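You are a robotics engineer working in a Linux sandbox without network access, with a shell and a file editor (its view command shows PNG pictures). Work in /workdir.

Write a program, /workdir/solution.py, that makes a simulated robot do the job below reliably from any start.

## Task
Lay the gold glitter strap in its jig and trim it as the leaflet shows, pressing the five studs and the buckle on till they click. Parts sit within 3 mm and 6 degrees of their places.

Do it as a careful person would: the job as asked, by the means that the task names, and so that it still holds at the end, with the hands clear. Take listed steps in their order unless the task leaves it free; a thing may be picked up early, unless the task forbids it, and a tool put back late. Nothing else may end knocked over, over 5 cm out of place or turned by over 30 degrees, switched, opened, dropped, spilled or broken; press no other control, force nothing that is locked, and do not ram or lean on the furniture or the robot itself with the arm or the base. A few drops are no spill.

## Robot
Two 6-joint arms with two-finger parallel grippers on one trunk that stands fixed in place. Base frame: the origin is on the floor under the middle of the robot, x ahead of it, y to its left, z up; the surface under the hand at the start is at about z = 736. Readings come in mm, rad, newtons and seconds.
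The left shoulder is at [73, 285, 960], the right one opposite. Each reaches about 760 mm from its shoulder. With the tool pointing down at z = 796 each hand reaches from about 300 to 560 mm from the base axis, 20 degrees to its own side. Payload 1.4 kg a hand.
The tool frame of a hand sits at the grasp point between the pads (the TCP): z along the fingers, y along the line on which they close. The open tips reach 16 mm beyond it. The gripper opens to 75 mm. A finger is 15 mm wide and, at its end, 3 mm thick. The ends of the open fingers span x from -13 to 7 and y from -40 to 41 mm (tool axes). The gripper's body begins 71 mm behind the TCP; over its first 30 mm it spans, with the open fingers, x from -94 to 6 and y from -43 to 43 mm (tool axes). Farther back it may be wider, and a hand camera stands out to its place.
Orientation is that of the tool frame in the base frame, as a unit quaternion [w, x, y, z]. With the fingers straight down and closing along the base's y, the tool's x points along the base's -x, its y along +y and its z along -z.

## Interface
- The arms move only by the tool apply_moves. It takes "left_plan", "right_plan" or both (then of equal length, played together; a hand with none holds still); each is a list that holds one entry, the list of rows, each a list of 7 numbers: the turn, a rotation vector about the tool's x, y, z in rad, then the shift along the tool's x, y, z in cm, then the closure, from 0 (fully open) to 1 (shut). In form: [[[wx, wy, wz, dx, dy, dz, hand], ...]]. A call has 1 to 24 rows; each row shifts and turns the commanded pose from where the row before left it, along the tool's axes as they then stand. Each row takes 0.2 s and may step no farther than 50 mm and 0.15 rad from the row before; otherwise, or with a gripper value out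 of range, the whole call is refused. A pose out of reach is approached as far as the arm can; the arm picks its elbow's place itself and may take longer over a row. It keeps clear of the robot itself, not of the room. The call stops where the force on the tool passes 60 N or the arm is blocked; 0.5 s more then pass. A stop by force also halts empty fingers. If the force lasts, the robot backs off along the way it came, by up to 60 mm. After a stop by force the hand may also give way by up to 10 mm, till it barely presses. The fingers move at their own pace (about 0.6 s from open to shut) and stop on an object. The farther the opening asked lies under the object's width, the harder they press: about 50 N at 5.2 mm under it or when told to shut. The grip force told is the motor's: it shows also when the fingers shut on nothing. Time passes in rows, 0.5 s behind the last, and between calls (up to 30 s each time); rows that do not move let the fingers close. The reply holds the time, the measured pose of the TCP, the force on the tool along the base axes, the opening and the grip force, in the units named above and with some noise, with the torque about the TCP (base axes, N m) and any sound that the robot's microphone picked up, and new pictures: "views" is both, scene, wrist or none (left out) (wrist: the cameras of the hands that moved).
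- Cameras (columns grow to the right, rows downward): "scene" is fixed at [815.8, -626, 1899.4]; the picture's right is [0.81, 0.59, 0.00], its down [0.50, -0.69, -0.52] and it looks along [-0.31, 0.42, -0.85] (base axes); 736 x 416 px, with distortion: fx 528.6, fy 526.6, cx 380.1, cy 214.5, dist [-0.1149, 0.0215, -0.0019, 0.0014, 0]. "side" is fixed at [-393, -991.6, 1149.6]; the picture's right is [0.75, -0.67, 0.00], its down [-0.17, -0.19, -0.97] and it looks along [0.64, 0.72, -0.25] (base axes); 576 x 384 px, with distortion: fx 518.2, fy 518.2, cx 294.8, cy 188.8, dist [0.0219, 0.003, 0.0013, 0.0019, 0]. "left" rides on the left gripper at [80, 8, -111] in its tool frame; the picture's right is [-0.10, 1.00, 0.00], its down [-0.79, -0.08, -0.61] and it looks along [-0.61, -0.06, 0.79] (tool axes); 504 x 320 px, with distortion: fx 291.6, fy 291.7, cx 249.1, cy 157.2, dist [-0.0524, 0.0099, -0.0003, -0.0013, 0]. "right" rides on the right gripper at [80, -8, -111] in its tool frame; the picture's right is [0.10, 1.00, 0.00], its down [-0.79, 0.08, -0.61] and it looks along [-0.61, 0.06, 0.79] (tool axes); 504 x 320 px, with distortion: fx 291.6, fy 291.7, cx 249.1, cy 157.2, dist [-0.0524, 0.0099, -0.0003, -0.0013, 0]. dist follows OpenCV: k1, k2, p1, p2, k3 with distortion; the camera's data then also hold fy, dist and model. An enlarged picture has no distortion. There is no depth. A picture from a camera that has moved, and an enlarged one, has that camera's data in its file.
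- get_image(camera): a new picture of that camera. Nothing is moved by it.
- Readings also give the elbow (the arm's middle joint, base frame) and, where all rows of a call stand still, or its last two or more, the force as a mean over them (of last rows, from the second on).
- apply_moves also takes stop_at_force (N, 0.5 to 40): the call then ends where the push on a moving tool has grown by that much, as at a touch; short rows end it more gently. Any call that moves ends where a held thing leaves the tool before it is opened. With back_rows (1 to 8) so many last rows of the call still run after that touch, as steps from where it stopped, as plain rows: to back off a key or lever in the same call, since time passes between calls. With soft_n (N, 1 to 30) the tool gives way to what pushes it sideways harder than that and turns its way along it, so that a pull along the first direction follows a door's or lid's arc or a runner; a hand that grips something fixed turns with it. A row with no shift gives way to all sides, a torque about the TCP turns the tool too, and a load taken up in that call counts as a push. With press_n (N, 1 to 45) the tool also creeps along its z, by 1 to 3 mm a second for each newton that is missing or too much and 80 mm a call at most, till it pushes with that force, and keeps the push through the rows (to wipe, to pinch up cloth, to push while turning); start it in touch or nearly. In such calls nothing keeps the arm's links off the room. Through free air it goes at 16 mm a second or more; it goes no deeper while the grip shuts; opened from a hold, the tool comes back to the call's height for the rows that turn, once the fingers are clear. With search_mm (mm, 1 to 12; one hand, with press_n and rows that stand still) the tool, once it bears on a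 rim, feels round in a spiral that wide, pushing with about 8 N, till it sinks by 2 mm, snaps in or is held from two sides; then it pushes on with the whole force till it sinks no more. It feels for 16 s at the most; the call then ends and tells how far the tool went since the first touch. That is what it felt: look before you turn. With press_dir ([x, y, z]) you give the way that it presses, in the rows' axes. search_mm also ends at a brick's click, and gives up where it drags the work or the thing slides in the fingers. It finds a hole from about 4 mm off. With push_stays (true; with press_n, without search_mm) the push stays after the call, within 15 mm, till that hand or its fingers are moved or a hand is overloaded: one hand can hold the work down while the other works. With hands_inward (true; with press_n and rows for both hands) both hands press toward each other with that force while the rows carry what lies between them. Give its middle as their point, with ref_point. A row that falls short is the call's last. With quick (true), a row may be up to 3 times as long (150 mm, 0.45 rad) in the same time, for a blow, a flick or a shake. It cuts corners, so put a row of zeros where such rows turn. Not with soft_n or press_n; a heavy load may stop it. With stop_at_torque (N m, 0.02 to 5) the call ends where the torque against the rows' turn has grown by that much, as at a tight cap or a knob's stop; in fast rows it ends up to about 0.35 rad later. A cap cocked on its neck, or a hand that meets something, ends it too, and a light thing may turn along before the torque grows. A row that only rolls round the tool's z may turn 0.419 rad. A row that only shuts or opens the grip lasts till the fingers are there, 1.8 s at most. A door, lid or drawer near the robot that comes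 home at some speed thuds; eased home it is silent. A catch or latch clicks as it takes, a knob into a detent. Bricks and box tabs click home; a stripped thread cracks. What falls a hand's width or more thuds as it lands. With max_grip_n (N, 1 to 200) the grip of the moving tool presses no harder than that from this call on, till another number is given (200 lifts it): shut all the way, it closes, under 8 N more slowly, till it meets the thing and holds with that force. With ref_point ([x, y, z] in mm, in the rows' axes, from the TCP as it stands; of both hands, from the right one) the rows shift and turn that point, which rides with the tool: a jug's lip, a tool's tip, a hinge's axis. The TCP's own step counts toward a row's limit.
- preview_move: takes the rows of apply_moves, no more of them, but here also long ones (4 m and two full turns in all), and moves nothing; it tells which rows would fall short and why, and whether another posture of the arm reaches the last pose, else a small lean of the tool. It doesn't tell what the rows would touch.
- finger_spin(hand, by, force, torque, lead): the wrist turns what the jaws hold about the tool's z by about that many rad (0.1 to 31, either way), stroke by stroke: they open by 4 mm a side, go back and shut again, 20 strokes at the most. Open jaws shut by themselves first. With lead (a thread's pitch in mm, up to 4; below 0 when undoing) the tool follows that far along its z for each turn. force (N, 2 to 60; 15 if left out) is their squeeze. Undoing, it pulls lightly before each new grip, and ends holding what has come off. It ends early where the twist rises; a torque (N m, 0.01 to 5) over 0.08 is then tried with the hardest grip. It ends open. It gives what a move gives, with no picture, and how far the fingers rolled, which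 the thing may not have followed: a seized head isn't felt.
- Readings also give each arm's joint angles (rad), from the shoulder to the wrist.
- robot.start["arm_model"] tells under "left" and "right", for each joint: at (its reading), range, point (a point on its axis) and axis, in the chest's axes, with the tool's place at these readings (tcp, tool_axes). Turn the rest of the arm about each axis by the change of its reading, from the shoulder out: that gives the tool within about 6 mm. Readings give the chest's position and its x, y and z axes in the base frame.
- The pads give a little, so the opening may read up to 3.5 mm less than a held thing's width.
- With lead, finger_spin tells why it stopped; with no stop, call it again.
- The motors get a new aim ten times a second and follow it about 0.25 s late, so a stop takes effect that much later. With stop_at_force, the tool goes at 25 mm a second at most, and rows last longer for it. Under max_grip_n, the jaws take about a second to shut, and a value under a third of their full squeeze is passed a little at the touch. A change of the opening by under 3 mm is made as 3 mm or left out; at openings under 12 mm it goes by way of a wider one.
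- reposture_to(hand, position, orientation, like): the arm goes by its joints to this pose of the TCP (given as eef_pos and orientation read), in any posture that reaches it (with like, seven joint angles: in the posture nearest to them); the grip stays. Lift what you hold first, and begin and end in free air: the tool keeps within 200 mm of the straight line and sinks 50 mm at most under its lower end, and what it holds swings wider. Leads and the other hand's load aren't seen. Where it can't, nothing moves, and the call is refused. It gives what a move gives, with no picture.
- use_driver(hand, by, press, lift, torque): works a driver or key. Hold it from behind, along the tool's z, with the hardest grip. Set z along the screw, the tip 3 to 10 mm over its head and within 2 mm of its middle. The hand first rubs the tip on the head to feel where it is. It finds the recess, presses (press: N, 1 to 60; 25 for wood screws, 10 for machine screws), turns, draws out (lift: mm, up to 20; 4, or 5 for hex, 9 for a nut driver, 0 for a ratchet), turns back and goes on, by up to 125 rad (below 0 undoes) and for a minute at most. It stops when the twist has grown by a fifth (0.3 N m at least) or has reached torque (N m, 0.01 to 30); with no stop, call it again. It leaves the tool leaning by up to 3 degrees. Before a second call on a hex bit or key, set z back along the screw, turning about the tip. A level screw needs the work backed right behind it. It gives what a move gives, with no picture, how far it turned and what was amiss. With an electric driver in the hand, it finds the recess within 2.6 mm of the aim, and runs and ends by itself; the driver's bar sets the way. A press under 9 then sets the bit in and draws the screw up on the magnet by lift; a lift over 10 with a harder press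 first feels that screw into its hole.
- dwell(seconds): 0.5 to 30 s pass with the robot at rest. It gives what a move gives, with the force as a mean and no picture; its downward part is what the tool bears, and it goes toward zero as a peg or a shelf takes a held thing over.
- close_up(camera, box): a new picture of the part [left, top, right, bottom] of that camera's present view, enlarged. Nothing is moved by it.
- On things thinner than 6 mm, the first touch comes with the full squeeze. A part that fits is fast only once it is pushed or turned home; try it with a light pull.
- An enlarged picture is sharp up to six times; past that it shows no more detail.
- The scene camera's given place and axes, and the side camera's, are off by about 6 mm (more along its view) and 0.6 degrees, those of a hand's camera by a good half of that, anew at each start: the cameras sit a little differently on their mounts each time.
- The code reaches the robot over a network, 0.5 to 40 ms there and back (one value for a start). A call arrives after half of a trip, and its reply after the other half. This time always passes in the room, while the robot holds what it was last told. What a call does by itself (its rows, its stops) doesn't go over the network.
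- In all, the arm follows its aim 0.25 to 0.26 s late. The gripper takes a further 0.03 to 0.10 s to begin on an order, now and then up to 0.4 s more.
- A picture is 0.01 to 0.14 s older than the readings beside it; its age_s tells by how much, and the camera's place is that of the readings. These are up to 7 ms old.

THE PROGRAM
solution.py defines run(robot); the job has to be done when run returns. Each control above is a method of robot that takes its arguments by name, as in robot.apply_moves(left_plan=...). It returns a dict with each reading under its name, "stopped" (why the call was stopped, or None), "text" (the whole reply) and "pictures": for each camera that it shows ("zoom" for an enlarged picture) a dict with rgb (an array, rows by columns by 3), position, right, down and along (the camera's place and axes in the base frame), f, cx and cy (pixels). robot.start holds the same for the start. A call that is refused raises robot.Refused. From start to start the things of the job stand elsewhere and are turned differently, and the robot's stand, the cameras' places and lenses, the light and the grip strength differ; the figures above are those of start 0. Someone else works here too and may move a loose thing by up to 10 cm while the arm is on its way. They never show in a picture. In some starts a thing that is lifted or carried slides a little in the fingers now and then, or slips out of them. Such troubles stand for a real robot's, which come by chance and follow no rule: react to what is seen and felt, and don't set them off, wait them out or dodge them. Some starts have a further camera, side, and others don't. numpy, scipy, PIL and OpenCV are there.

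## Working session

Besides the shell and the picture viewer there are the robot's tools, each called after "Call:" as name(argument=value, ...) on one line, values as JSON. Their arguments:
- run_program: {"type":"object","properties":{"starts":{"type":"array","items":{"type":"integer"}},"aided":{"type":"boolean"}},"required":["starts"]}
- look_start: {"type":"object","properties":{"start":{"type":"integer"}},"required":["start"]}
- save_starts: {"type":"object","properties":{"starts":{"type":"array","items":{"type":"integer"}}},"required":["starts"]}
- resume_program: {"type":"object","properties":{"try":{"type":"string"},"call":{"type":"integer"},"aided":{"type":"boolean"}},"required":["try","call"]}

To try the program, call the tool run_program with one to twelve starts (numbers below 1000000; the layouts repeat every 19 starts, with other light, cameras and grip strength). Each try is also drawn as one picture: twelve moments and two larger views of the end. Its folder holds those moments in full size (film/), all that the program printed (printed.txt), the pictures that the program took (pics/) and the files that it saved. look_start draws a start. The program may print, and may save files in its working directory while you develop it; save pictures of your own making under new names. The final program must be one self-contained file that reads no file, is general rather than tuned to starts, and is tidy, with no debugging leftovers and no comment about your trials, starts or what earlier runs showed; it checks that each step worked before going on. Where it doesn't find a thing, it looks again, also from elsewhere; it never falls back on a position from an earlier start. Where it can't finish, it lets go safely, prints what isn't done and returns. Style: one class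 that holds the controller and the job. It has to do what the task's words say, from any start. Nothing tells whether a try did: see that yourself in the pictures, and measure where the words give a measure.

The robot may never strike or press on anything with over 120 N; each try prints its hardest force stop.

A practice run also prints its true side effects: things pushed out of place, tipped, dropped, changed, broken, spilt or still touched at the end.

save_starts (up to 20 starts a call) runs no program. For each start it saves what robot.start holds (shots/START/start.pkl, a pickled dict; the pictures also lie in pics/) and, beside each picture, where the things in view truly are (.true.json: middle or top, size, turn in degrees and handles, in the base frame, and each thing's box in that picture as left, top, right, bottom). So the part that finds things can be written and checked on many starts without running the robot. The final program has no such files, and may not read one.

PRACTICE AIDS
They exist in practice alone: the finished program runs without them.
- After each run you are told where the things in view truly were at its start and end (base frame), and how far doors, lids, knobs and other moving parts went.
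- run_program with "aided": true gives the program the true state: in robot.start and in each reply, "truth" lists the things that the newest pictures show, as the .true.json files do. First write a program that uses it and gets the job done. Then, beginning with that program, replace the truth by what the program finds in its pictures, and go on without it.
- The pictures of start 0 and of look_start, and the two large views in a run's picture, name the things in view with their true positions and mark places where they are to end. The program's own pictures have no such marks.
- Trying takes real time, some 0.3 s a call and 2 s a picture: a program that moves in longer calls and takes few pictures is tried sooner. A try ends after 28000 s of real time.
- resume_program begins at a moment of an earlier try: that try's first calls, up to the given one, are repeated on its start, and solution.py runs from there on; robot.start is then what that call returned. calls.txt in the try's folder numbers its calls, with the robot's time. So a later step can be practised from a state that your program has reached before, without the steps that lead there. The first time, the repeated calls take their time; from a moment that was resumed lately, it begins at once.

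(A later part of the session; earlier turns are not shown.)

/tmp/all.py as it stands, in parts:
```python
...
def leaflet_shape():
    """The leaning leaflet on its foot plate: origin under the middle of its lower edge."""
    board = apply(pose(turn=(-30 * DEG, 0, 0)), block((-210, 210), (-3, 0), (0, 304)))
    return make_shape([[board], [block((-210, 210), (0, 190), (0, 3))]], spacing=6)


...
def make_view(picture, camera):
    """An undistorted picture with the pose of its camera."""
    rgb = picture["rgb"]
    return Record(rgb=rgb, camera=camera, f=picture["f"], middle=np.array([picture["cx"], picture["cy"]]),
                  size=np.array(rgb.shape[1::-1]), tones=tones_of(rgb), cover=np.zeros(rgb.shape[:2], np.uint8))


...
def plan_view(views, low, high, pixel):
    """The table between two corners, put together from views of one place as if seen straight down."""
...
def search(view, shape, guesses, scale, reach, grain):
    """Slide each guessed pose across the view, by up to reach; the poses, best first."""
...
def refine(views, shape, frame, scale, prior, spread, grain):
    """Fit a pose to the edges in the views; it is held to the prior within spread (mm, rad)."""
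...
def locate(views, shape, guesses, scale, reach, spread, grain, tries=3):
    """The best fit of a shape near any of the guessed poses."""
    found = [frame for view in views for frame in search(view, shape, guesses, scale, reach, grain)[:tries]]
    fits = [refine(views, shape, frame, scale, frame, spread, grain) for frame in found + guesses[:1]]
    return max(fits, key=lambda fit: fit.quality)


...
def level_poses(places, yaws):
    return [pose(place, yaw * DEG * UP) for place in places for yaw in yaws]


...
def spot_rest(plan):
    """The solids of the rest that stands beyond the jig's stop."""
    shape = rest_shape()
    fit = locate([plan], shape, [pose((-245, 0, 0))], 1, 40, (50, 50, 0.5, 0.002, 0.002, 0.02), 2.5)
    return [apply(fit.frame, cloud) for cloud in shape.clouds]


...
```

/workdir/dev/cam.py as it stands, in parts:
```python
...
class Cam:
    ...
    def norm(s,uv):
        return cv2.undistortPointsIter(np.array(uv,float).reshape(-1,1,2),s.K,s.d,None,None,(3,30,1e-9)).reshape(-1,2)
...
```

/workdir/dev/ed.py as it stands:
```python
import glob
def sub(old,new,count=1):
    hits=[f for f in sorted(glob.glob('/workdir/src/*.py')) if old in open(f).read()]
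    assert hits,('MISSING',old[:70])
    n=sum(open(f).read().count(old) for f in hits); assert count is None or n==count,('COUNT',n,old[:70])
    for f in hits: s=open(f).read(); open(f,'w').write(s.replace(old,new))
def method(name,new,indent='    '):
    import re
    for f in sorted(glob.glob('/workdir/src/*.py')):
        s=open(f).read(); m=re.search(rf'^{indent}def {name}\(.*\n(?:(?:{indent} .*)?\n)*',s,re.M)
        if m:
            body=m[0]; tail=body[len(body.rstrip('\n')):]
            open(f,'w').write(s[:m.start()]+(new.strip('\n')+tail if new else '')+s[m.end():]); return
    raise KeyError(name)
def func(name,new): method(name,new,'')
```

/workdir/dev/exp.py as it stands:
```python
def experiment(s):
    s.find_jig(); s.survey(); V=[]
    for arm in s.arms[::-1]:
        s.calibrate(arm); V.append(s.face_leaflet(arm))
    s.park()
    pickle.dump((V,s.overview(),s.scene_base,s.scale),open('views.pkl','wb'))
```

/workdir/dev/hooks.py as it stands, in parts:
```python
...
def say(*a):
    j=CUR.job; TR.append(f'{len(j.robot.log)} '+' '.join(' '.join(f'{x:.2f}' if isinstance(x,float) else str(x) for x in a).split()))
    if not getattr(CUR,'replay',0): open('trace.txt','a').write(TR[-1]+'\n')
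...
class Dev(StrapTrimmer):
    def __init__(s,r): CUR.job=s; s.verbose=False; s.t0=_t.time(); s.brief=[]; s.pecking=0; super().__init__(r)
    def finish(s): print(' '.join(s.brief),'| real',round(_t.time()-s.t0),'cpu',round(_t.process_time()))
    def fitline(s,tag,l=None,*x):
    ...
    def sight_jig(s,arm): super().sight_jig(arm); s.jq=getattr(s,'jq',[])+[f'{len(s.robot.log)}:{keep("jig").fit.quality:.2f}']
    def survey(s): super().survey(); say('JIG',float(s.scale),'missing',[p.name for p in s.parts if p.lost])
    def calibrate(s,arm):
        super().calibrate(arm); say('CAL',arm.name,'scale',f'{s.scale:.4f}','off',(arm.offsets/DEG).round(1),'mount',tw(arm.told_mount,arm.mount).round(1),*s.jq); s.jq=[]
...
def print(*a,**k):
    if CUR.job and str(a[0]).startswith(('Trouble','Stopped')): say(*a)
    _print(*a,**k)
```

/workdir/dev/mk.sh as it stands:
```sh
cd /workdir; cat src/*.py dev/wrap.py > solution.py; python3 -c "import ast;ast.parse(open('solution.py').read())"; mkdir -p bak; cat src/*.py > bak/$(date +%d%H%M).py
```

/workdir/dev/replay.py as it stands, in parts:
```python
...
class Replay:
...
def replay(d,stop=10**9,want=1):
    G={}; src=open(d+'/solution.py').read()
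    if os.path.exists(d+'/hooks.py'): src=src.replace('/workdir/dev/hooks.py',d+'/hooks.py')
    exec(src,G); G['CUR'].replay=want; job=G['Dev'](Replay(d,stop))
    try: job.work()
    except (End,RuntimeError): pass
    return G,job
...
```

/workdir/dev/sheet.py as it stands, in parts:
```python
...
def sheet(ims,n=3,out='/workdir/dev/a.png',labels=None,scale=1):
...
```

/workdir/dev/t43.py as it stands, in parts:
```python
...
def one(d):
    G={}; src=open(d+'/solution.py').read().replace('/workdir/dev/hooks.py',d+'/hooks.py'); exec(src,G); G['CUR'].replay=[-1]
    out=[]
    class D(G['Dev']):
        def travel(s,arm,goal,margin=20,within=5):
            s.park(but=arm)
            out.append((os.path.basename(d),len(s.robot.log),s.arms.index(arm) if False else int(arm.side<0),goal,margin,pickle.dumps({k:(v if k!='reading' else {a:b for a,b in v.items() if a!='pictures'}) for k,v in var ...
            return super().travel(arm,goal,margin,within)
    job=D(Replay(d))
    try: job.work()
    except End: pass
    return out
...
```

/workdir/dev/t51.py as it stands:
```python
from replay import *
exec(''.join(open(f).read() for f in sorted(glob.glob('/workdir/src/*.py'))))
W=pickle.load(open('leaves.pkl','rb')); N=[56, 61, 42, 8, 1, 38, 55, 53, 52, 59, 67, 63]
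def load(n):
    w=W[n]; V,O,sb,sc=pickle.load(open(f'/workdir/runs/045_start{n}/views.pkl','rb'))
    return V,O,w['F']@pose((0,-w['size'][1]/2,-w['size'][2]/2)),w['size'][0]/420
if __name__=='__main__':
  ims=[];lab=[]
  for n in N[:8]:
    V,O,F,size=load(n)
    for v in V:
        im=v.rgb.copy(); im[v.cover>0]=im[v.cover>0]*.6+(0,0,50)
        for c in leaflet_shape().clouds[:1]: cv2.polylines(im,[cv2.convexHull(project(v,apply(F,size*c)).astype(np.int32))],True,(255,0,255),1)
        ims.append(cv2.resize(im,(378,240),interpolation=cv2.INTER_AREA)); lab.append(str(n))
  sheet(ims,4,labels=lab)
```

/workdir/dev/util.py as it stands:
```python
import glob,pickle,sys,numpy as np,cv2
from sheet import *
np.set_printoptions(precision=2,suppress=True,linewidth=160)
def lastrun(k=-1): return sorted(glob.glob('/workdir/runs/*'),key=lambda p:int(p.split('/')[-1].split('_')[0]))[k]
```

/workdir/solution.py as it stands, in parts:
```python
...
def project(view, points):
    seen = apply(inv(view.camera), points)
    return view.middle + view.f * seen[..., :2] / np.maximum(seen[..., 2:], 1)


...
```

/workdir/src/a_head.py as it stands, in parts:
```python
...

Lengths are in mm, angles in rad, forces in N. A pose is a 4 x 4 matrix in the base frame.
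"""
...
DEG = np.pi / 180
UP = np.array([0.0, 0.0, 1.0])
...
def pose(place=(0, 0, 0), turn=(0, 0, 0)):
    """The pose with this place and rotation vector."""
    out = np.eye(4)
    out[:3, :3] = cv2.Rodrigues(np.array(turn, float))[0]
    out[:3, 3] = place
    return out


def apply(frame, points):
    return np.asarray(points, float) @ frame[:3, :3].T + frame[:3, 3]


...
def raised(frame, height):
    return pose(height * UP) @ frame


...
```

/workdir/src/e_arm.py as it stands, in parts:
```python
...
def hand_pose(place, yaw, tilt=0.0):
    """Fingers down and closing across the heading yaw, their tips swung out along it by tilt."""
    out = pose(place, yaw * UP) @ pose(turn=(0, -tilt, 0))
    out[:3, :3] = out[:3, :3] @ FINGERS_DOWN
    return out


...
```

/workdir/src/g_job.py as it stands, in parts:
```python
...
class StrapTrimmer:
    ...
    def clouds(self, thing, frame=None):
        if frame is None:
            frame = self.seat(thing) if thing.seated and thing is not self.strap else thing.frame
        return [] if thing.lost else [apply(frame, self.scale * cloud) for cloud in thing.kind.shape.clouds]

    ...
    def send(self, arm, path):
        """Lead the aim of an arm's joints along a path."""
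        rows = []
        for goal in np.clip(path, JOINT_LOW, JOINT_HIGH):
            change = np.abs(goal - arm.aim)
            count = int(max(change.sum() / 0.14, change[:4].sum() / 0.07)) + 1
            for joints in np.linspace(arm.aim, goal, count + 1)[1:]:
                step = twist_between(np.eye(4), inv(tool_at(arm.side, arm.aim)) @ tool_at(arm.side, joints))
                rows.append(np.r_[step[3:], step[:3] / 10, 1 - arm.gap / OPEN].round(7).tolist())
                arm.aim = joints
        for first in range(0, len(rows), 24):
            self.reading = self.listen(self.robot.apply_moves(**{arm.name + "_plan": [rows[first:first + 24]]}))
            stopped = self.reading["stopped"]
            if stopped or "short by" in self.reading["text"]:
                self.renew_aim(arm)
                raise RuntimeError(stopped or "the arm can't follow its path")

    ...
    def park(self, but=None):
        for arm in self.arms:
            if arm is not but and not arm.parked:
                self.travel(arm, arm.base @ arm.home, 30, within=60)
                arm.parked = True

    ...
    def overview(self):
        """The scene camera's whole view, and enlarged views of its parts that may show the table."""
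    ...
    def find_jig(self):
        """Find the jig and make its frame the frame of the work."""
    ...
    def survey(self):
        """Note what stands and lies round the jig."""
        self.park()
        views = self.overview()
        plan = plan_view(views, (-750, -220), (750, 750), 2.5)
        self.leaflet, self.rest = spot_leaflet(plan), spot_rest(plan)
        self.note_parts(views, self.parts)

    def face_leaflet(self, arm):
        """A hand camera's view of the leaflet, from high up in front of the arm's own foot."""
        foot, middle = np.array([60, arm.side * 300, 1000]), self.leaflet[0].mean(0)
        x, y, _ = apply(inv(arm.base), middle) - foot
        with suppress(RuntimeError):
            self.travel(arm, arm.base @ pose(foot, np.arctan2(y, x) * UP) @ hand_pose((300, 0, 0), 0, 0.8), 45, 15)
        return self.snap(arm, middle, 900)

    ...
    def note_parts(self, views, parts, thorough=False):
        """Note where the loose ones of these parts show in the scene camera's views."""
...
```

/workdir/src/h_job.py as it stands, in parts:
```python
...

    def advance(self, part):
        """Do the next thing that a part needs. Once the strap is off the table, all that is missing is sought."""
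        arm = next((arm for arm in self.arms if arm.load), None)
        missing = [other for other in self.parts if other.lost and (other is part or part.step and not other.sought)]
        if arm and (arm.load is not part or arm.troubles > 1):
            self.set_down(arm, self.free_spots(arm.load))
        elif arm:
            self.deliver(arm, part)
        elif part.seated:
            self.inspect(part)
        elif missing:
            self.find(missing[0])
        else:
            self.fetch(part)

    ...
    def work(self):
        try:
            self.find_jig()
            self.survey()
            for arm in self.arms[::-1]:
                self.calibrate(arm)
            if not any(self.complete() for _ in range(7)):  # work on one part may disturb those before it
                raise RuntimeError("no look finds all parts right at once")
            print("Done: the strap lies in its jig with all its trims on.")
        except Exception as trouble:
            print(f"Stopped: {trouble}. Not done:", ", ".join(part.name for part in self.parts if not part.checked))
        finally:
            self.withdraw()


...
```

```bash
cd /workdir/dev && python3 - <<'EOF'
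from ed import *
func('spot_leaflet','''
def spot_leaflet(views):
    """The solids of the leaflet that stands behind the jig."""
    shape = leaflet_shape()
    guesses = level_poses(product(range(-175, 176, 35), range(100, 201, 25), [0]), range(-12, 13, 3))
    fits = {size: locate(views, shape, guesses, size, 20, (50, 50, 8, 0.005, 0.002, 0.1), 5, 5)
            for size in np.linspace(0.93, 1.08, 6)}
    size = max(fits, key=lambda size: fits[size].quality)
    return [apply(fits[size].frame, size * cloud) for cloud in shape.clouds]
''')
method('survey','''
    def survey(self, hand_views):
        """Note where the leaflet and the rest stand; the scene camera's views."""
        self.park()
        views = self.overview()
        plan = plan_view(views, (-750, -220), (750, 750), 2.5)
        self.leaflet, self.rest = spot_leaflet([plan, *hand_views]), spot_rest(plan)
        return views
''')
sub('hand_pose((300, 0, 0), 0, 0.8), 45, 15)','hand_pose((300, 0, 0), 0, 0.65), 45)')
sub('''            self.find_jig()
            self.survey()
            for arm in self.arms[::-1]:
                self.calibrate(arm)
''','''            self.prepare()
''')
sub('''    def advance(self, part):''','''    def prepare(self):
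        """Find the jig, calibrate the arms on it, and note what stands and lies round it."""
        self.find_jig()
        hand_views = []
        self.note_parts(self.survey(hand_views), [self.strap])
        for arm in self.arms[::-1]:
            self.calibrate(arm)
            hand_views.append(self.face_leaflet(arm))
        self.note_parts(self.survey(hand_views), self.parts)

    def advance(self, part):''')
s=open('hooks.py').read().replace("def survey(s): super().survey(); say('JIG',float(s.scale),","def prepare(s): super().prepare(); say('JIG',float(s.scale),'leaf',s.leaflet[0].mean(0).round(),round(np.ptp(s.leaflet[0][:,2])),"); open('hooks.py','w').write(s)
EOF
cat > t53.py <<'EOF'
from t51 import *
o=[]
for n,w in W.items():
    plan=plan_view([make_view(*v) for v in w['V']],(-750,-220),(750,750),2.5)
    T=apply(w['F']@pose((0,-w['size'][1]/2,-w['size'][2]/2)),w['size'][0]/420*leaflet_shape().clouds[0])
    o.append(f"{n}:{norm(w['fit'][0]-T,axis=1).max():.0f}>{norm(spot_leaflet([plan])[0]-T,axis=1).max():.0f}")
print(*o)
EOF
python3 t53.py
```

```text
39:17>13 40:17>12 41:17>12 42:48>8 43:15>14 44:7>7 45:6>10 46:6>6 48:9>11 49:10>10 50:4>6 1:20>45 35:10>8 38:17>25 47:12>15 51:9>12 52:12>9 53:6>15 54:11>11 55:15>13 56:92>93 57:9>37 8:20>23 58:9>7 59:5>5 60:9>4 61:89>9 62:5>5 63:7>8 64:8>11 65:20>24 66:8>9 67:9>20 68:11>12
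```

```bash
cd /workdir/dev && python3 - <<'EOF'
from ed import *
sub('''if stopped or "short by" in self.reading["text"]:''','''if stopped or re.search("short by|leant on", self.reading["text"]):''')
sub('A pose is a 4 x 4 matrix in the base frame.','A pose is a 4 x 4 matrix.')
s=open('hooks.py').read()
s=s.replace("""    def finish(s): print(' '.join(s.brief),""","""    def verdict(s):
        T=[t for _,_,o in s.robot.log for t in o.get('truth') or []]; last=lambda w:[t for t in T if w in t['name']][-1]
        if not T: return ''
        y=last('glitter')['yaw']; lf=[t for t in T if 'leaf' in t['name']]; st=last('glitter')
        F=inv(pose(st['centre'],y*DEG*UP))@pose(lf[0]['centre'],lf[0]['yaw']*DEG*UP); e=(s.leaflet[0].mean(0)-apply(F,(0,-19,0)))[:2].round()
        return f"yaws {[(last(w)['yaw']-y+o+p/2)%p-p/2 for w,o,p in (('large',0,60),('small',30,60),('buckle',0,180))]} leaf err {e} moved {np.ptp([t['centre'] for t in lf],axis=0).max()}"
    def finish(s): print(' '.join(s.brief),s.verdict(),""")
open('hooks.py','w').write(s)
EOF
cd .. && sh dev/mk.sh; ls dev/fresh dev/inject
```

```text
ls: cannot access 'dev/fresh': No such file or directory
ls: cannot access 'dev/inject': No such file or directory
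```

Call:
run_program(starts=[69,70,71,72,73,74,75,76,77,78,79,80], aided=true)

```text
start 69: the program ran to its end; ended at 987 s after 685 calls; force stops 0; side effects: none; picture: runs/046_start69/film.png
truly, at the start (base frame, mm): glitter strap middle [423.0, -14.0, 744.0], turned -67.0 degrees; large petal ring middle [577.0, 30.0, 734.0], turned -129.0 degrees; small petal ring middle [554.0, -155.0, 734.0], turned 150.0 degrees; yellow bead stud middle [594.0, -62.0, 737.0], turned -154.0 degrees; teal jewel stud middle [332.0, -14.0, 737.0], turned -127.0 degrees; teal jewel stud middle [337.0, -61.0, 737.0], turned 126.0 degrees; red jewel stud middle [434.0, 124.0, 737.0], turned 138.0 degrees; red jewel stud middle [449.0, 4.0, 737.0], turned -43.0 degrees; trim buckle middle [552.0, 175.0, 734.0], turned 83.0 degrees; strap leaflet middle [739.0, 208.0, 858.0], turned -83.0 degrees
truly, at the end (base frame, mm): glitter strap middle [490.0, 89.0, 765.0], turned -79.0 degrees; large petal ring middle [493.0, 76.0, 760.0], turned 160.0 degrees; small petal ring middle [493.0, 76.0, 768.0], turned -169.0 degrees; yellow bead stud middle [492.0, 75.0, 778.0], turned -172.0 degrees; teal jewel stud middle [485.0, 113.0, 762.0], turned 4.0 degrees; teal jewel stud middle [500.0, 38.0, 762.0], turned 106.0 degrees; red jewel stud middle [504.0, 16.0, 762.0], turned 68.0 degrees; red jewel stud middle [481.0, 135.0, 762.0], turned 11.0 degrees; trim buckle middle [474.0, 170.0, 760.0], turned -80.0 degrees
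Done: the strap lies in its jig with all its trims on.
[0l p1 FIND [1l [1l p1 [2r [2l p1 [3r [3l snap p5 F5 [4l snap p3 F4 [5l snap p1 F5 [6l snap p1 F4 [7l snap p3 F4 [8l p4 snap F20 BACK yaws [-1.0, 0.0, -1.0] leaf err [-14.  35.] moved 0.0 | real 1038 cpu 101

start 70: the program ran to its end; ended at 755 s after 549 calls; force stops 0; side effects: none; picture: runs/046_start70/film.png
truly, at the start (base frame, mm): glitter strap middle [443.0, 235.0, 771.0], turned -175.0 degrees; large petal ring middle [341.0, -155.0, 747.0], turned 98.0 degrees; small petal ring middle [337.0, -286.0, 747.0], turned 90.0 degrees; yellow bead stud middle [316.0, -13.0, 749.0], turned 118.0 degrees; teal jewel stud middle [385.0, -331.0, 749.0], turned 16.0 degrees; teal jewel stud middle [453.0, -139.0, 749.0], turned 102.0 degrees; red jewel stud middle [451.0, -37.0, 749.0], turned 99.0 degrees; red jewel stud middle [515.0, -414.0, 749.0], turned -123.0 degrees; trim buckle middle [350.0, -222.0, 747.0], turned 5.0 degrees; strap leaflet middle [640.0, -57.0, 873.0], turned -94.0 degrees
truly, at the end (base frame, mm): glitter strap middle [391.0, -39.0, 777.0], turned -86.0 degrees; large petal ring middle [392.0, -52.0, 772.0], turned 96.0 degrees; small petal ring middle [392.0, -52.0, 780.0], turned -175.0 degrees; yellow bead stud middle [392.0, -52.0, 790.0], turned -21.0 degrees; teal jewel stud middle [394.0, -89.0, 775.0], turned 77.0 degrees; teal jewel stud middle [389.0, -15.0, 775.0], turned -119.0 degrees; red jewel stud middle [387.0, 7.0, 775.0], turned -90.0 degrees; red jewel stud middle [396.0, -112.0, 775.0], turned -41.0 degrees; trim buckle middle [385.0, 42.0, 772.0], turned 94.0 degrees
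Trouble with the buckle: stopped in row 16 (right hand): the held thing left the tool; the commanded pose is now the measured one
Done: the strap lies in its jig with all its trims on.
[0l p1 [1r p1 [2r p2 [3r p2 snap F11 [4r p1 snap F21 [5r p1 snap F12 [6r snap p2 F4 [7r p1 snap F11 [8r STOP BACK BAD8 FIND [8l [8l snap p1 F6 BACK yaws [2.0, 1.0, 0.0] leaf err [ 2. 10.] moved 0.0 | real 892 cpu 98

start 71: the program ran to its end; ended at 949 s after 657 calls; force stops 0; side effects: none; picture: runs/046_start71/film.png
truly, at the start (base frame, mm): glitter strap middle [501.0, 340.0, 743.0], turned 29.0 degrees; large petal ring middle [355.0, -321.0, 734.0], turned -18.0 degrees; small petal ring middle [361.0, -237.0, 734.0], turned -68.0 degrees; yellow bead stud middle [554.0, -97.0, 736.0], turned -49.0 degrees; teal jewel stud middle [589.0, -99.0, 736.0], turned 113.0 degrees; teal jewel stud middle [468.0, -211.0, 736.0], turned 132.0 degrees; red jewel stud middle [405.0, 150.0, 736.0], turned -162.0 degrees; red jewel stud middle [587.0, -194.0, 736.0], turned -104.0 degrees; trim buckle middle [342.0, -159.0, 734.0], turned 124.0 degrees; strap leaflet middle [729.0, -124.0, 853.0], turned -102.0 degrees
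truly, at the end (base frame, mm): glitter strap middle [506.0, 7.0, 763.0], turned -96.0 degrees; large petal ring middle [505.0, -7.0, 759.0], turned 82.0 degrees; small petal ring middle [505.0, -7.0, 766.0], turned 176.0 degrees; yellow bead stud middle [505.0, -7.0, 776.0], turned 180.0 degrees; teal jewel stud middle [509.0, 30.0, 761.0], turned -17.0 degrees; teal jewel stud middle [501.0, -43.0, 761.0], turned 142.0 degrees; red jewel stud middle [512.0, 52.0, 761.0], turned 39.0 degrees; red jewel stud middle [498.0, -66.0, 761.0], turned 66.0 degrees; trim buckle middle [516.0, 88.0, 759.0], turned -96.0 degrees
Done: the strap lies in its jig with all its trims on.
[0l p3 [1r p1 [2r p1 [3r p2 snap F20 [4r [4l [4l p1 snap F28 [5r p1 snap F20 [6l p1 snap F20 [7r p2 snap F19 [8r [8l p5 snap F34 BACK yaws [-2.0, 2.0, 0.0] leaf err [23. 52.] moved 0.0 | real 1014 cpu 92

start 72: the program ran to its end; ended at 918 s after 638 calls; force stops 0; side effects: none; picture: runs/046_start72/film.png
truly, at the start (base frame, mm): glitter strap middle [309.0, 80.0, 761.0], turned -40.0 degrees; large petal ring middle [545.0, -160.0, 740.0], turned -138.0 degrees; small petal ring middle [382.0, -157.0, 740.0], turned 126.0 degrees; yellow bead stud middle [316.0, 57.0, 743.0], turned -46.0 degrees; teal jewel stud middle [480.0, -125.0, 743.0], turned -148.0 degrees; teal jewel stud middle [475.0, -207.0, 743.0], turned 4.0 degrees; red jewel stud middle [570.0, -63.0, 743.0], turned 126.0 degrees; red jewel stud middle [454.0, -252.0, 743.0], turned 16.0 degrees; trim buckle middle [479.0, 124.0, 740.0], turned -147.0 degrees; strap leaflet middle [561.0, 283.0, 860.0], turned -54.0 degrees
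truly, at the end (base frame, mm): glitter strap middle [403.0, 95.0, 774.0], turned -57.0 degrees; large petal ring middle [410.0, 82.0, 769.0], turned -118.0 degrees; small petal ring middle [410.0, 82.0, 778.0], turned -148.0 degrees; yellow bead stud middle [411.0, 82.0, 789.0], turned 62.0 degrees; teal jewel stud middle [434.0, 46.0, 772.0], turned -139.0 degrees; teal jewel stud middle [388.0, 119.0, 772.0], turned -175.0 degrees; red jewel stud middle [448.0, 24.0, 772.0], turned -84.0 degrees; red jewel stud middle [374.0, 141.0, 772.0], turned 56.0 degrees; trim buckle middle [352.0, 175.0, 769.0], turned -58.0 degrees
truly, parts that move: label printer power switch turns from 0 (shut) to 90 (open) degrees: -0 at the start, -0 to -0 on the way, -0 at the end
Done: the strap lies in its jig with all its trims on.
[0l p2 FIND [1r p2 [2r p1 [3l p3 snap F22 [4r [4l p1 snap F28 [5r p1 snap F19 [6r [6l p1 snap F21 [7r p1 snap F18 [8l p1 snap F20 BACK yaws [-1.0, -1.0, -1.0] leaf err [2. 1.] moved 0.0 | real 987 cpu 94

start 73: the program ran to its end; ended at 828 s after 608 calls; force stops 0; side effects: none; picture: runs/046_start73/film.png
truly, at the start (base frame, mm): glitter strap middle [543.0, 146.0, 767.0], turned 99.0 degrees; large petal ring middle [475.0, -358.0, 742.0], turned -74.0 degrees; small petal ring middle [287.0, -412.0, 742.0], turned -136.0 degrees; yellow bead stud middle [332.0, -39.0, 744.0], turned 19.0 degrees; teal jewel stud middle [391.0, -104.0, 744.0], turned -36.0 degrees; teal jewel stud middle [424.0, -173.0, 744.0], turned 132.0 degrees; red jewel stud middle [552.0, -418.0, 744.0], turned -19.0 degrees; red jewel stud middle [587.0, -334.0, 744.0], turned -15.0 degrees; trim buckle middle [333.0, -272.0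, 742.0], turned -171.0 degrees; strap leaflet middle [700.0, -50.0, 868.0], turned -91.0 degrees
truly, at the end (base frame, mm): glitter strap middle [476.0, -85.0, 771.0], turned -94.0 degrees; large petal ring middle [475.0, -99.0, 767.0], turned -94.0 degrees; small petal ring middle [475.0, -99.0, 774.0], turned 57.0 degrees; yellow bead stud middle [475.0, -98.0, 784.0], turned 34.0 degrees; teal jewel stud middle [477.0, -61.0, 769.0], turned -54.0 degrees; teal jewel stud middle [473.0, -135.0, 769.0], turned -167.0 degrees; red jewel stud middle [479.0, -39.0, 769.0], turned 170.0 degrees; red jewel stud middle [471.0, -157.0, 769.0], turned -164.0 degrees; trim buckle middle [481.0, -4.0, 767.0], turned 87.0 degrees
Done: the strap lies in its jig with all its trims on.
[0l [0r p1 [1r p2 [2r [2r p1 [3r p3 snap F28 [4r p4 snap F35 [5r p2 snap F21 [6r p1 snap F22 [7r p1 snap F22 [8r p2 snap F35 BACK yaws [0.0, 1.0, 1.0] leaf err [2. 3.] moved 0.0 | real 958 cpu 92

start 74: the program ran to its end; ended at 1143 s after 816 calls; force stops 0; side effects: none; picture: runs/046_start74/film.png
truly, at the start (base frame, mm): glitter strap middle [461.0, 294.0, 762.0], turned -172.0 degrees; large petal ring middle [494.0, -121.0, 740.0], turned -167.0 degrees; small petal ring middle [548.0, 139.0, 740.0], turned -8.0 degrees; yellow bead stud middle [641.0, -123.0, 743.0], turned 166.0 degrees; teal jewel stud middle [369.0, 51.0, 743.0], turned -159.0 degrees; teal jewel stud middle [494.0, -236.0, 743.0], turned -157.0 degrees; red jewel stud middle [543.0, 8.0, 743.0], turned 48.0 degrees; red jewel stud middle [396.0, -181.0, 743.0], turned -119.0 degrees; trim buckle middle [612.0, -76.0, 740.0], turned -103.0 degrees; strap leaflet middle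 [726.0, 191.0, 879.0], turned -88.0 degrees
truly, at the end (base frame, mm): glitter strap middle [477.0, 93.0, 772.0], turned -90.0 degrees; large petal ring middle [477.0, 79.0, 767.0], turned 32.0 degrees; small petal ring middle [477.0, 78.0, 775.0], turned 0.0 degrees; yellow bead stud middle [477.0, 79.0, 786.0], turned -52.0 degrees; teal jewel stud middle [476.0, 119.0, 770.0], turned -147.0 degrees; teal jewel stud middle [477.0, 39.0, 770.0], turned -58.0 degrees; red jewel stud middle [477.0, 14.0, 770.0], turned 18.0 degrees; red jewel stud middle [476.0, 143.0, 770.0], turned -1.0 degrees; trim buckle middle [476.0, 182.0, 767.0], turned 90.0 degrees
Trouble with the small pink ring: something keeps the hand from its place
Trouble with the second teal stud: the arm can't follow its path
Trouble with the second red stud: the arm can't follow its path
Done: the strap lies in its jig with all its trims on.
[0l p1 [1r [1l p1 [2l [2l BACK [2l p1 [3r [3l p1 snap F33 [4l p5 snap F36 [5r [5l p1 snap F32 BACK [6r [6l p1 snap F36 [7l p2 snap F32 BACK [8r [8r [8l p1 snap F19 BACK yaws [2.0, 0.0, 0.0] leaf err [-4.  2.] moved 0.0 | real 1160 cpu 101

start 75: the program ran to its end; ended at 812 s after 558 calls; force stops 0; side effects: none; picture: runs/046_start75/film.png
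truly, at the start (base frame, mm): glitter strap middle [292.0, 285.0, 747.0], turned -49.0 degrees; large petal ring middle [479.0, -38.0, 734.0], turned -147.0 degrees; small petal ring middle [495.0, -215.0, 734.0], turned -95.0 degrees; yellow bead stud middle [382.0, -105.0, 737.0], turned 54.0 degrees; teal jewel stud middle [345.0, -9.0, 737.0], turned -26.0 degrees; teal jewel stud middle [308.0, -280.0, 737.0], turned -106.0 degrees; red jewel stud middle [266.0, -15.0, 737.0], turned 22.0 degrees; red jewel stud middle [282.0, -53.0, 737.0], turned -170.0 degrees; trim buckle middle [251.0, 108.0, 734.0], turned -136.0 degrees; strap leaflet middle [601.0, 132.0, 870.0], turned -78.0 degrees
truly, at the end (base frame, mm): glitter strap middle [397.0, 35.0, 765.0], turned -77.0 degrees; large petal ring middle [401.0, 21.0, 761.0], turned -137.0 degrees; small petal ring middle [401.0, 21.0, 769.0], turned 74.0 degrees; yellow bead stud middle [401.0, 21.0, 779.0], turned -144.0 degrees; teal jewel stud middle [410.0, -17.0, 763.0], turned 6.0 degrees; teal jewel stud middle [392.0, 59.0, 763.0], turned 95.0 degrees; red jewel stud middle [386.0, 82.0, 763.0], turned -169.0 degrees; red jewel stud middle [415.0, -40.0, 763.0], turned 30.0 degrees; trim buckle middle [377.0, 119.0, 761.0], turned -77.0 degrees
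Done: the strap lies in its jig with all its trims on.
[0l p1 [1r p2 [2r p1 [3l p3 snap F11 [4r snap p1 F8 [5l snap p3 F4 [6l p1 snap F9 [7r p1 snap F12 [8l p3 snap F20 BACK yaws [0.0, 1.0, 0.0] leaf err [-2. 16.] moved 0.0 | real 899 cpu 92

start 76: the program ran to its end; ended at 963 s after 708 calls; force stops 0; side effects: none; picture: runs/046_start76/film.png
truly, at the start (base frame, mm): glitter strap middle [456.0, 163.0, 766.0], turned -51.0 degrees; large petal ring middle [585.0, -230.0, 740.0], turned -120.0 degrees; small petal ring middle [369.0, -210.0, 740.0], turned -180.0 degrees; yellow bead stud middle [402.0, -350.0, 742.0], turned 142.0 degrees; teal jewel stud middle [313.0, -299.0, 742.0], turned 145.0 degrees; teal jewel stud middle [369.0, -416.0, 742.0], turned 88.0 degrees; red jewel stud middle [472.0, -377.0, 742.0], turned -174.0 degrees; red jewel stud middle [583.0, -356.0, 742.0], turned 6.0 degrees; trim buckle middle [418.0, -104.0, 740.0], turned -54.0 degrees
truly, at the end (base frame, mm): glitter strap middle [503.0, -72.0, 773.0], turned -98.0 degrees; large petal ring middle [501.0, -86.0, 768.0], turned 82.0 degrees; small petal ring middle [501.0, -87.0, 777.0], turned 173.0 degrees; yellow bead stud middle [501.0, -87.0, 788.0], turned -20.0 degrees; teal jewel stud middle [494.0, -129.0, 771.0], turned 134.0 degrees; teal jewel stud middle [507.0, -45.0, 771.0], turned -14.0 degrees; red jewel stud middle [491.0, -154.0, 771.0], turned -126.0 degrees; red jewel stud middle [510.0, -20.0, 771.0], turned 33.0 degrees; trim buckle middle [516.0, 20.0, 768.0], turned -99.0 degrees
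Trouble with the small pink ring: the small pink ring isn't under the fingers
Done: the strap lies in its jig with all its trims on.
[0l [0r p1 [1r [1r p2 [2r BACK [2r [2r p2 [3r p3 snap F12 [4r p1 snap F19 [5r p1 snap F21 [6r p2 snap F20 [7r p3 snap F19 [8r [8l p1 snap F39 BACK yaws [0.0, 1.0, -1.0] leaf err [13. -6.] moved 0.0 | real 1031 cpu 97

start 77: the program ran to its end; ended at 955 s after 694 calls; force stops 0; side effects: none; picture: runs/046_start77/film.png
truly, at the start (base frame, mm): glitter strap middle [440.0, 232.0, 768.0], turned 64.0 degrees; large petal ring middle [599.0, 191.0, 752.0], turned 150.0 degrees; small petal ring middle [546.0, 14.0, 752.0], turned 59.0 degrees; yellow bead stud middle [397.0, 51.0, 755.0], turned 139.0 degrees; teal jewel stud middle [307.0, -104.0, 755.0], turned 139.0 degrees; teal jewel stud middle [601.0, -16.0, 755.0], turned 151.0 degrees; red jewel stud middle [426.0, -132.0, 755.0], turned 47.0 degrees; red jewel stud middle [626.0, 90.0, 755.0], turned 167.0 degrees; trim buckle middle [399.0, -58.0, 752.0], turned 13.0 degrees
truly, at the end (base frame, mm): glitter strap middle [521.0, 206.0, 785.0], turned -99.0 degrees; large petal ring middle [519.0, 191.0, 780.0], turned -159.0 degrees; small petal ring middle [519.0, 192.0, 788.0], turned 169.0 degrees; yellow bead stud middle [518.0, 192.0, 799.0], turned -22.0 degrees; teal jewel stud middle [525.0, 232.0, 782.0], turned -150.0 degrees; teal jewel stud middle [511.0, 151.0, 782.0], turned -177.0 degrees; red jewel stud middle [529.0, 257.0, 782.0], turned 117.0 degrees; red jewel stud middle [507.0, 127.0, 782.0], turned -46.0 degrees; trim buckle middle [535.0, 295.0, 780.0], turned 80.0 degrees
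Done: the strap lies in its jig with all its trims on.
[0l [0l p1 [1l p4 [2l [2l p3 [3l p1 snap F28 [4l p2 snap F34 [5r [5l p8 snap F27 [6r [6l p2 snap F34 [7l [7l p2 snap F28 [8l p2 snap F12 BACK yaws [0.0, -2.0, -1.0] leaf err [-2.  5.] moved 0.0 | real 1082 cpu 98

start 78: the program ran to its end; ended at 1039 s after 729 calls; force stops 0; side effects: none; picture: runs/046_start78/film.png
truly, at the start (base frame, mm): glitter strap middle [411.0, 291.0, 768.0], turned 166.0 degrees; large petal ring middle [398.0, 100.0, 750.0], turned -150.0 degrees; small petal ring middle [469.0, -270.0, 750.0], turned -167.0 degrees; yellow bead stud middle [659.0, -161.0, 753.0], turned 168.0 degrees; teal jewel stud middle [329.0, 37.0, 753.0], turned -37.0 degrees; teal jewel stud middle [566.0, -164.0, 753.0], turned 95.0 degrees; red jewel stud middle [367.0, -110.0, 753.0], turned 21.0 degrees; red jewel stud middle [318.0, -25.0, 753.0], turned 158.0 degrees; trim buckle middle [480.0, -144.0, 750.0], turned -70.0 degrees; strap leaflet middle [710.0, 194.0, 873.0], turned -92.0 degrees
truly, at the end (base frame, mm): glitter strap middle [497.0, 86.0, 782.0], turned -93.0 degrees; large petal ring middle [496.0, 73.0, 777.0], turned -92.0 degrees; small petal ring middle [496.0, 73.0, 785.0], turned -2.0 degrees; yellow bead stud middle [497.0, 72.0, 795.0], turned 158.0 degrees; teal jewel stud middle [495.0, 33.0, 779.0], turned 13.0 degrees; teal jewel stud middle [498.0, 112.0, 779.0], turned 147.0 degrees; red jewel stud middle [499.0, 135.0, 779.0], turned 20.0 degrees; red jewel stud middle [494.0, 9.0, 779.0], turned -40.0 degrees; trim buckle middle [501.0, 173.0, 777.0], turned -93.0 degrees
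Done: the strap lies in its jig with all its trims on.
[0l p1 [1l p4 [2r [2l p1 [3r [3l p1 snap F28 [4r [4l p1 snap F22 [5l p2 snap F34 [6l p2 snap F28 [7l p2 snap F30 [8r [8l p1 snap F28 BACK yaws [1.0, 1.0, 0.0] leaf err [2. 2.] moved 0.0 | real 1071 cpu 96

start 79: the program ran to its end; ended at 806 s after 612 calls; force stops 0; side effects: none; picture: runs/046_start79/film.png
truly, at the start (base frame, mm): glitter strap middle [460.0, 139.0, 769.0], turned 65.0 degrees; large petal ring middle [389.0, -112.0, 748.0], turned -125.0 degrees; small petal ring middle [561.0, -252.0, 748.0], turned -132.0 degrees; yellow bead stud middle [331.0, -64.0, 751.0], turned -168.0 degrees; teal jewel stud middle [543.0, -143.0, 751.0], turned -68.0 degrees; teal jewel stud middle [369.0, -471.0, 751.0], turned -167.0 degrees; red jewel stud middle [514.0, -482.0, 751.0], turned -16.0 degrees; red jewel stud middle [486.0, -444.0, 751.0], turned 34.0 degrees; trim buckle middle [536.0, -368.0, 748.0], turned -62.0 degrees
truly, at the end (base frame, mm): glitter strap middle [486.0, -130.0, 778.0], turned -96.0 degrees; large petal ring middle [485.0, -144.0, 774.0], turned -37.0 degrees; small petal ring middle [485.0, -143.0, 781.0], turned -127.0 degrees; yellow bead stud middle [484.0, -144.0, 792.0], turned -180.0 degrees; teal jewel stud middle [480.0, -181.0, 776.0], turned -49.0 degrees; teal jewel stud middle [488.0, -106.0, 776.0], turned 2.0 degrees; red jewel stud middle [491.0, -83.0, 776.0], turned -135.0 degrees; red jewel stud middle [478.0, -204.0, 776.0], turned 54.0 degrees; trim buckle middle [495.0, -48.0, 774.0], turned 83.0 degrees
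Trouble with the small pink ring: the small pink ring isn't under the fingers
Done: the strap lies in its jig with all its trims on.
[0l [0r p1 [1r p2 [2r BACK [2r FIND [2r p3 [3r p1 snap F19 [4r p2 snap F22 [5r p1 snap F11 [6r snap p1 F5 [7r snap p1 F7 [8r p2 snap F35 BACK yaws [-1.0, -1.0, -1.0] leaf err [-1.  5.] moved 0.0 | real 933 cpu 93

start 80: the program ran to its end; ended at 903 s after 624 calls; force stops 0; side effects: none; picture: runs/046_start80/film.png
truly, at the start (base frame, mm): glitter strap middle [435.0, 357.0, 756.0], turned -146.0 degrees; large petal ring middle [304.0, -239.0, 746.0], turned 162.0 degrees; small petal ring middle [327.0, -178.0, 746.0], turned -168.0 degrees; yellow bead stud middle [516.0, -98.0, 748.0], turned 180.0 degrees; teal jewel stud middle [449.0, -235.0, 748.0], turned 131.0 degrees; teal jewel stud middle [281.0, -87.0, 748.0], turned 23.0 degrees; red jewel stud middle [390.0, -223.0, 748.0], turned 31.0 degrees; red jewel stud middle [606.0, -328.0, 748.0], turned -168.0 degrees; trim buckle middle [512.0, -283.0, 746.0], turned -164.0 degrees; strap leaflet middle [680.0, -28.0, 873.0], turned -104.0 degrees
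truly, at the end (base frame, mm): glitter strap middle [446.0, 27.0, 778.0], turned -101.0 degrees; large petal ring middle [443.0, 13.0, 773.0], turned 19.0 degrees; small petal ring middle [443.0, 13.0, 782.0], turned 168.0 degrees; yellow bead stud middle [443.0, 13.0, 793.0], turned -169.0 degrees; teal jewel stud middle [435.0, -27.0, 776.0], turned -118.0 degrees; teal jewel stud middle [451.0, 54.0, 776.0], turned 132.0 degrees; red jewel stud middle [456.0, 78.0, 776.0], turned -86.0 degrees; red jewel stud middle [430.0, -52.0, 776.0], turned -117.0 degrees; trim buckle middle [464.0, 116.0, 774.0], turned -101.0 degrees
Done: the strap lies in its jig with all its trims on.
[0l p3 [1r [1r p1 [2r p2 [3r p1 snap F20 [4l p1 snap F19 [5r p2 snap F21 [6r [6l p2 snap F20 [7r p3 snap F20 [8r [8l p1 snap F28 BACK yaws [0.0, -1.0, 0.0] leaf err [0. 4.] moved 0.0 | real 997 cpu 94
```

```bash
cd /workdir/dev; cat > t54.py <<'EOF'
from replay import *
inv=np.linalg.inv
out={}
for d in sorted(glob.glob('/workdir/runs/046_start*')):
    G={}; src=open(d+'/solution.py').read().replace('/workdir/dev/hooks.py',d+'/hooks.py'); exec(src,G); G['CUR'].replay=[-1]
    old=G['spot_leaflet']; got=[]
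    def sl(views):
        got[:]=[views,old(views)]
        if len(views)==3: raise End
        return got[1]
    G['spot_leaflet']=sl; r=Replay(d); job=G['Dev'](r)
    try: job.prepare()
    except End: pass
    pose,UP,DEG=G['pose'],G['UP'],G['DEG']
    T=[t for _,_,o in r.L for t in o.get('truth') or []]
    lf=[t for t in T if 'leaf' in t['name']][0]; st=[t for t in T if 'glitter' in t['name']][-1]
    sc=st['size'][0]/230; J=pose(np.array(st['centre'])-(22+1.2+13.75)*sc*UP,st['yaw']*DEG*UP)
    F=inv(J)@pose(lf['centre'],lf['yaw']*DEG*UP)@pose((0,-lf['size'][1]/2,-lf['size'][2]/2))
    out[int(d.split('start')[1])]=(got[0],F,lf['size'][0]/420,got[1]); print(d,len(got[0]),flush=True)
pickle.dump(out,open('leaves2.pkl','wb'))
EOF
time python3 t54.py | tail -1; cat > t55.py <<'EOF'
from t51 import *
W2=pickle.load(open('leaves2.pkl','rb')); ims=[];lab=[]
for n in (69,71,75):
    V,F,size,fit=W2[n]
    for v in V:
        im=v.rgb.copy()
        for c,col in ((apply(F,size*leaflet_shape().clouds[0]),(255,0,255)),(fit[0],(0,255,255))): cv2.polylines(im,[cv2.convexHull(project(v,c).astype(np.int32))],True,col,1)
        ims.append(cv2.resize(im,(504,320),interpolation=cv2.INTER_AREA)); lab.append(str(n))
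    print(n,size,np.ptp(fit[0][:,2])/265,fit[0][:,2].min())
sheet(ims,3,labels=lab)
EOF
python3 t55.py
```

```text
/workdir/runs/046_start80 3
69 0.9619047619047619 1.0189631170151925 -16.837093164323175
71 0.9285714285714286 1.0188302864493402 -32.07001228904818
75 1.0547619047619048 1.0791557405254166 -6.506184709548709
real	4m57.530s
user	6m55.573s
sys	0m1.455s
```

View /workdir/dev/a.png

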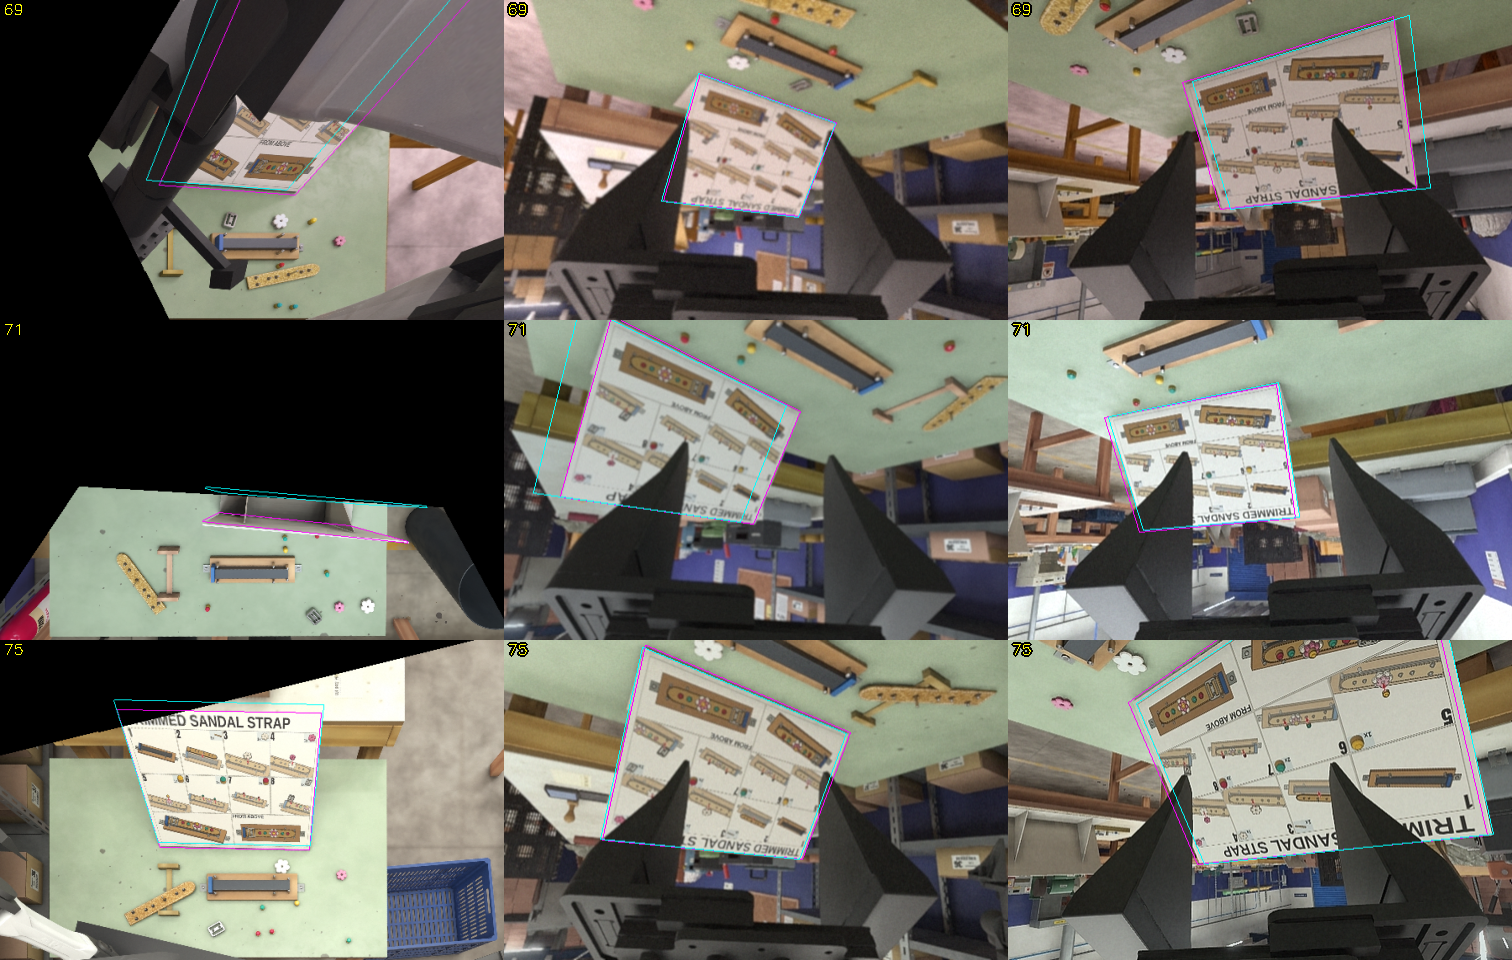

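```bash
cd /workdir/dev && cat > t56.py <<'EOF'
from t51 import *
W2=pickle.load(open('leaves2.pkl','rb'))
for n in N:
    V,O,F,size=load(n); W2[n]=([plan_view(O,(-750,-220),(750,750),2.5)]+V,F,size,None)
shape = leaflet_shape()
guesses = level_poses(product(range(-175, 176, 35), range(100, 201, 25), [0]), range(-12, 13, 3))
for n,(views,F,sz,_) in W2.items():
    T=apply(F,sz*shape.clouds[0]); o=[]
    found=[(raised(f,-f[2,3]),size) for size in np.linspace(0.93, 1.08, 6) for v in views for f in search(v,shape,guesses,size,20,5)[:4]]
    for grains in ((5,),(8,),(12,6),(12,)):
        fits=[]
        for f,size in found:
            for g in grains: fit=refine(views,shape,f,size,f,(50,50,0.05,0.002,0.002,0.1),g); f=fit.frame
            fits.append((fit.quality,norm(apply(f,size*shape.clouds[0])-T,axis=1).max()))
        o.append('%.2f %2.0f'%max(fits))
    print(n,' | '.join(o),flush=True)
EOF
time python3 t56.py
```

```text
69 0.39  9 | 0.38 10 | 0.37  9 | 0.42 11
70 0.44 12 | 0.52 13 | 0.47 15 | 0.62 14
71 0.37  3 | 0.45  3 | 0.37  4 | 0.52  4
72 0.42  7 | 0.40 14 | 0.40 11 | 0.46  8
73 0.62  6 | 0.65  7 | 0.62  6 | 0.65  8
74 0.46  8 | 0.46  8 | 0.45  8 | 0.59  7
75 0.39  8 | 0.49  7 | 0.47  7 | 0.59  7
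76 0.39  6 | 0.42  6 | 0.42  9 | 0.49  7
77 0.41 26 | 0.43 26 | 0.41 28 | 0.46 24
78 0.53  4 | 0.54  4 | 0.51  4 | 0.66  4
79 0.48 12 | 0.50 13 | 0.48 13 | 0.59 12
80 0.51  9 | 0.56  9 | 0.49  9 | 0.70  9
56 0.40  6 | 0.53 17 | 0.53 17 | 0.60 17
61 0.46 11 | 0.51 10 | 0.46 11 | 0.55 10
42 0.49 11 | 0.49 11 | 0.43 10 | 0.63 10
8 0.38  9 | 0.43 11 | 0.38 11 | 0.55 11
1 0.39  7 | 0.39 11 | 0.39  7 | 0.46 10
38 0.43  7 | 0.47  7 | 0.43  7 | 0.51  6
55 0.45 10 | 0.47 10 | 0.45 10 | 0.54  9
53 0.40  8 | 0.39  9 | 0.39  8 | 0.42  8
52 0.49  7 | 0.58  7 | 0.49  8 | 0.64  7
59 0.45 10 | 0.47  9 | 0.47 10 | 0.65  9
67 0.44 10 | 0.50 12 | 0.43 12 | 0.61 12
63 0.45  6 | 0.55  6 | 0.51  7 | 0.61  7
real	6m16.345s
user	7m25.207s
sys	0m0.707s
```

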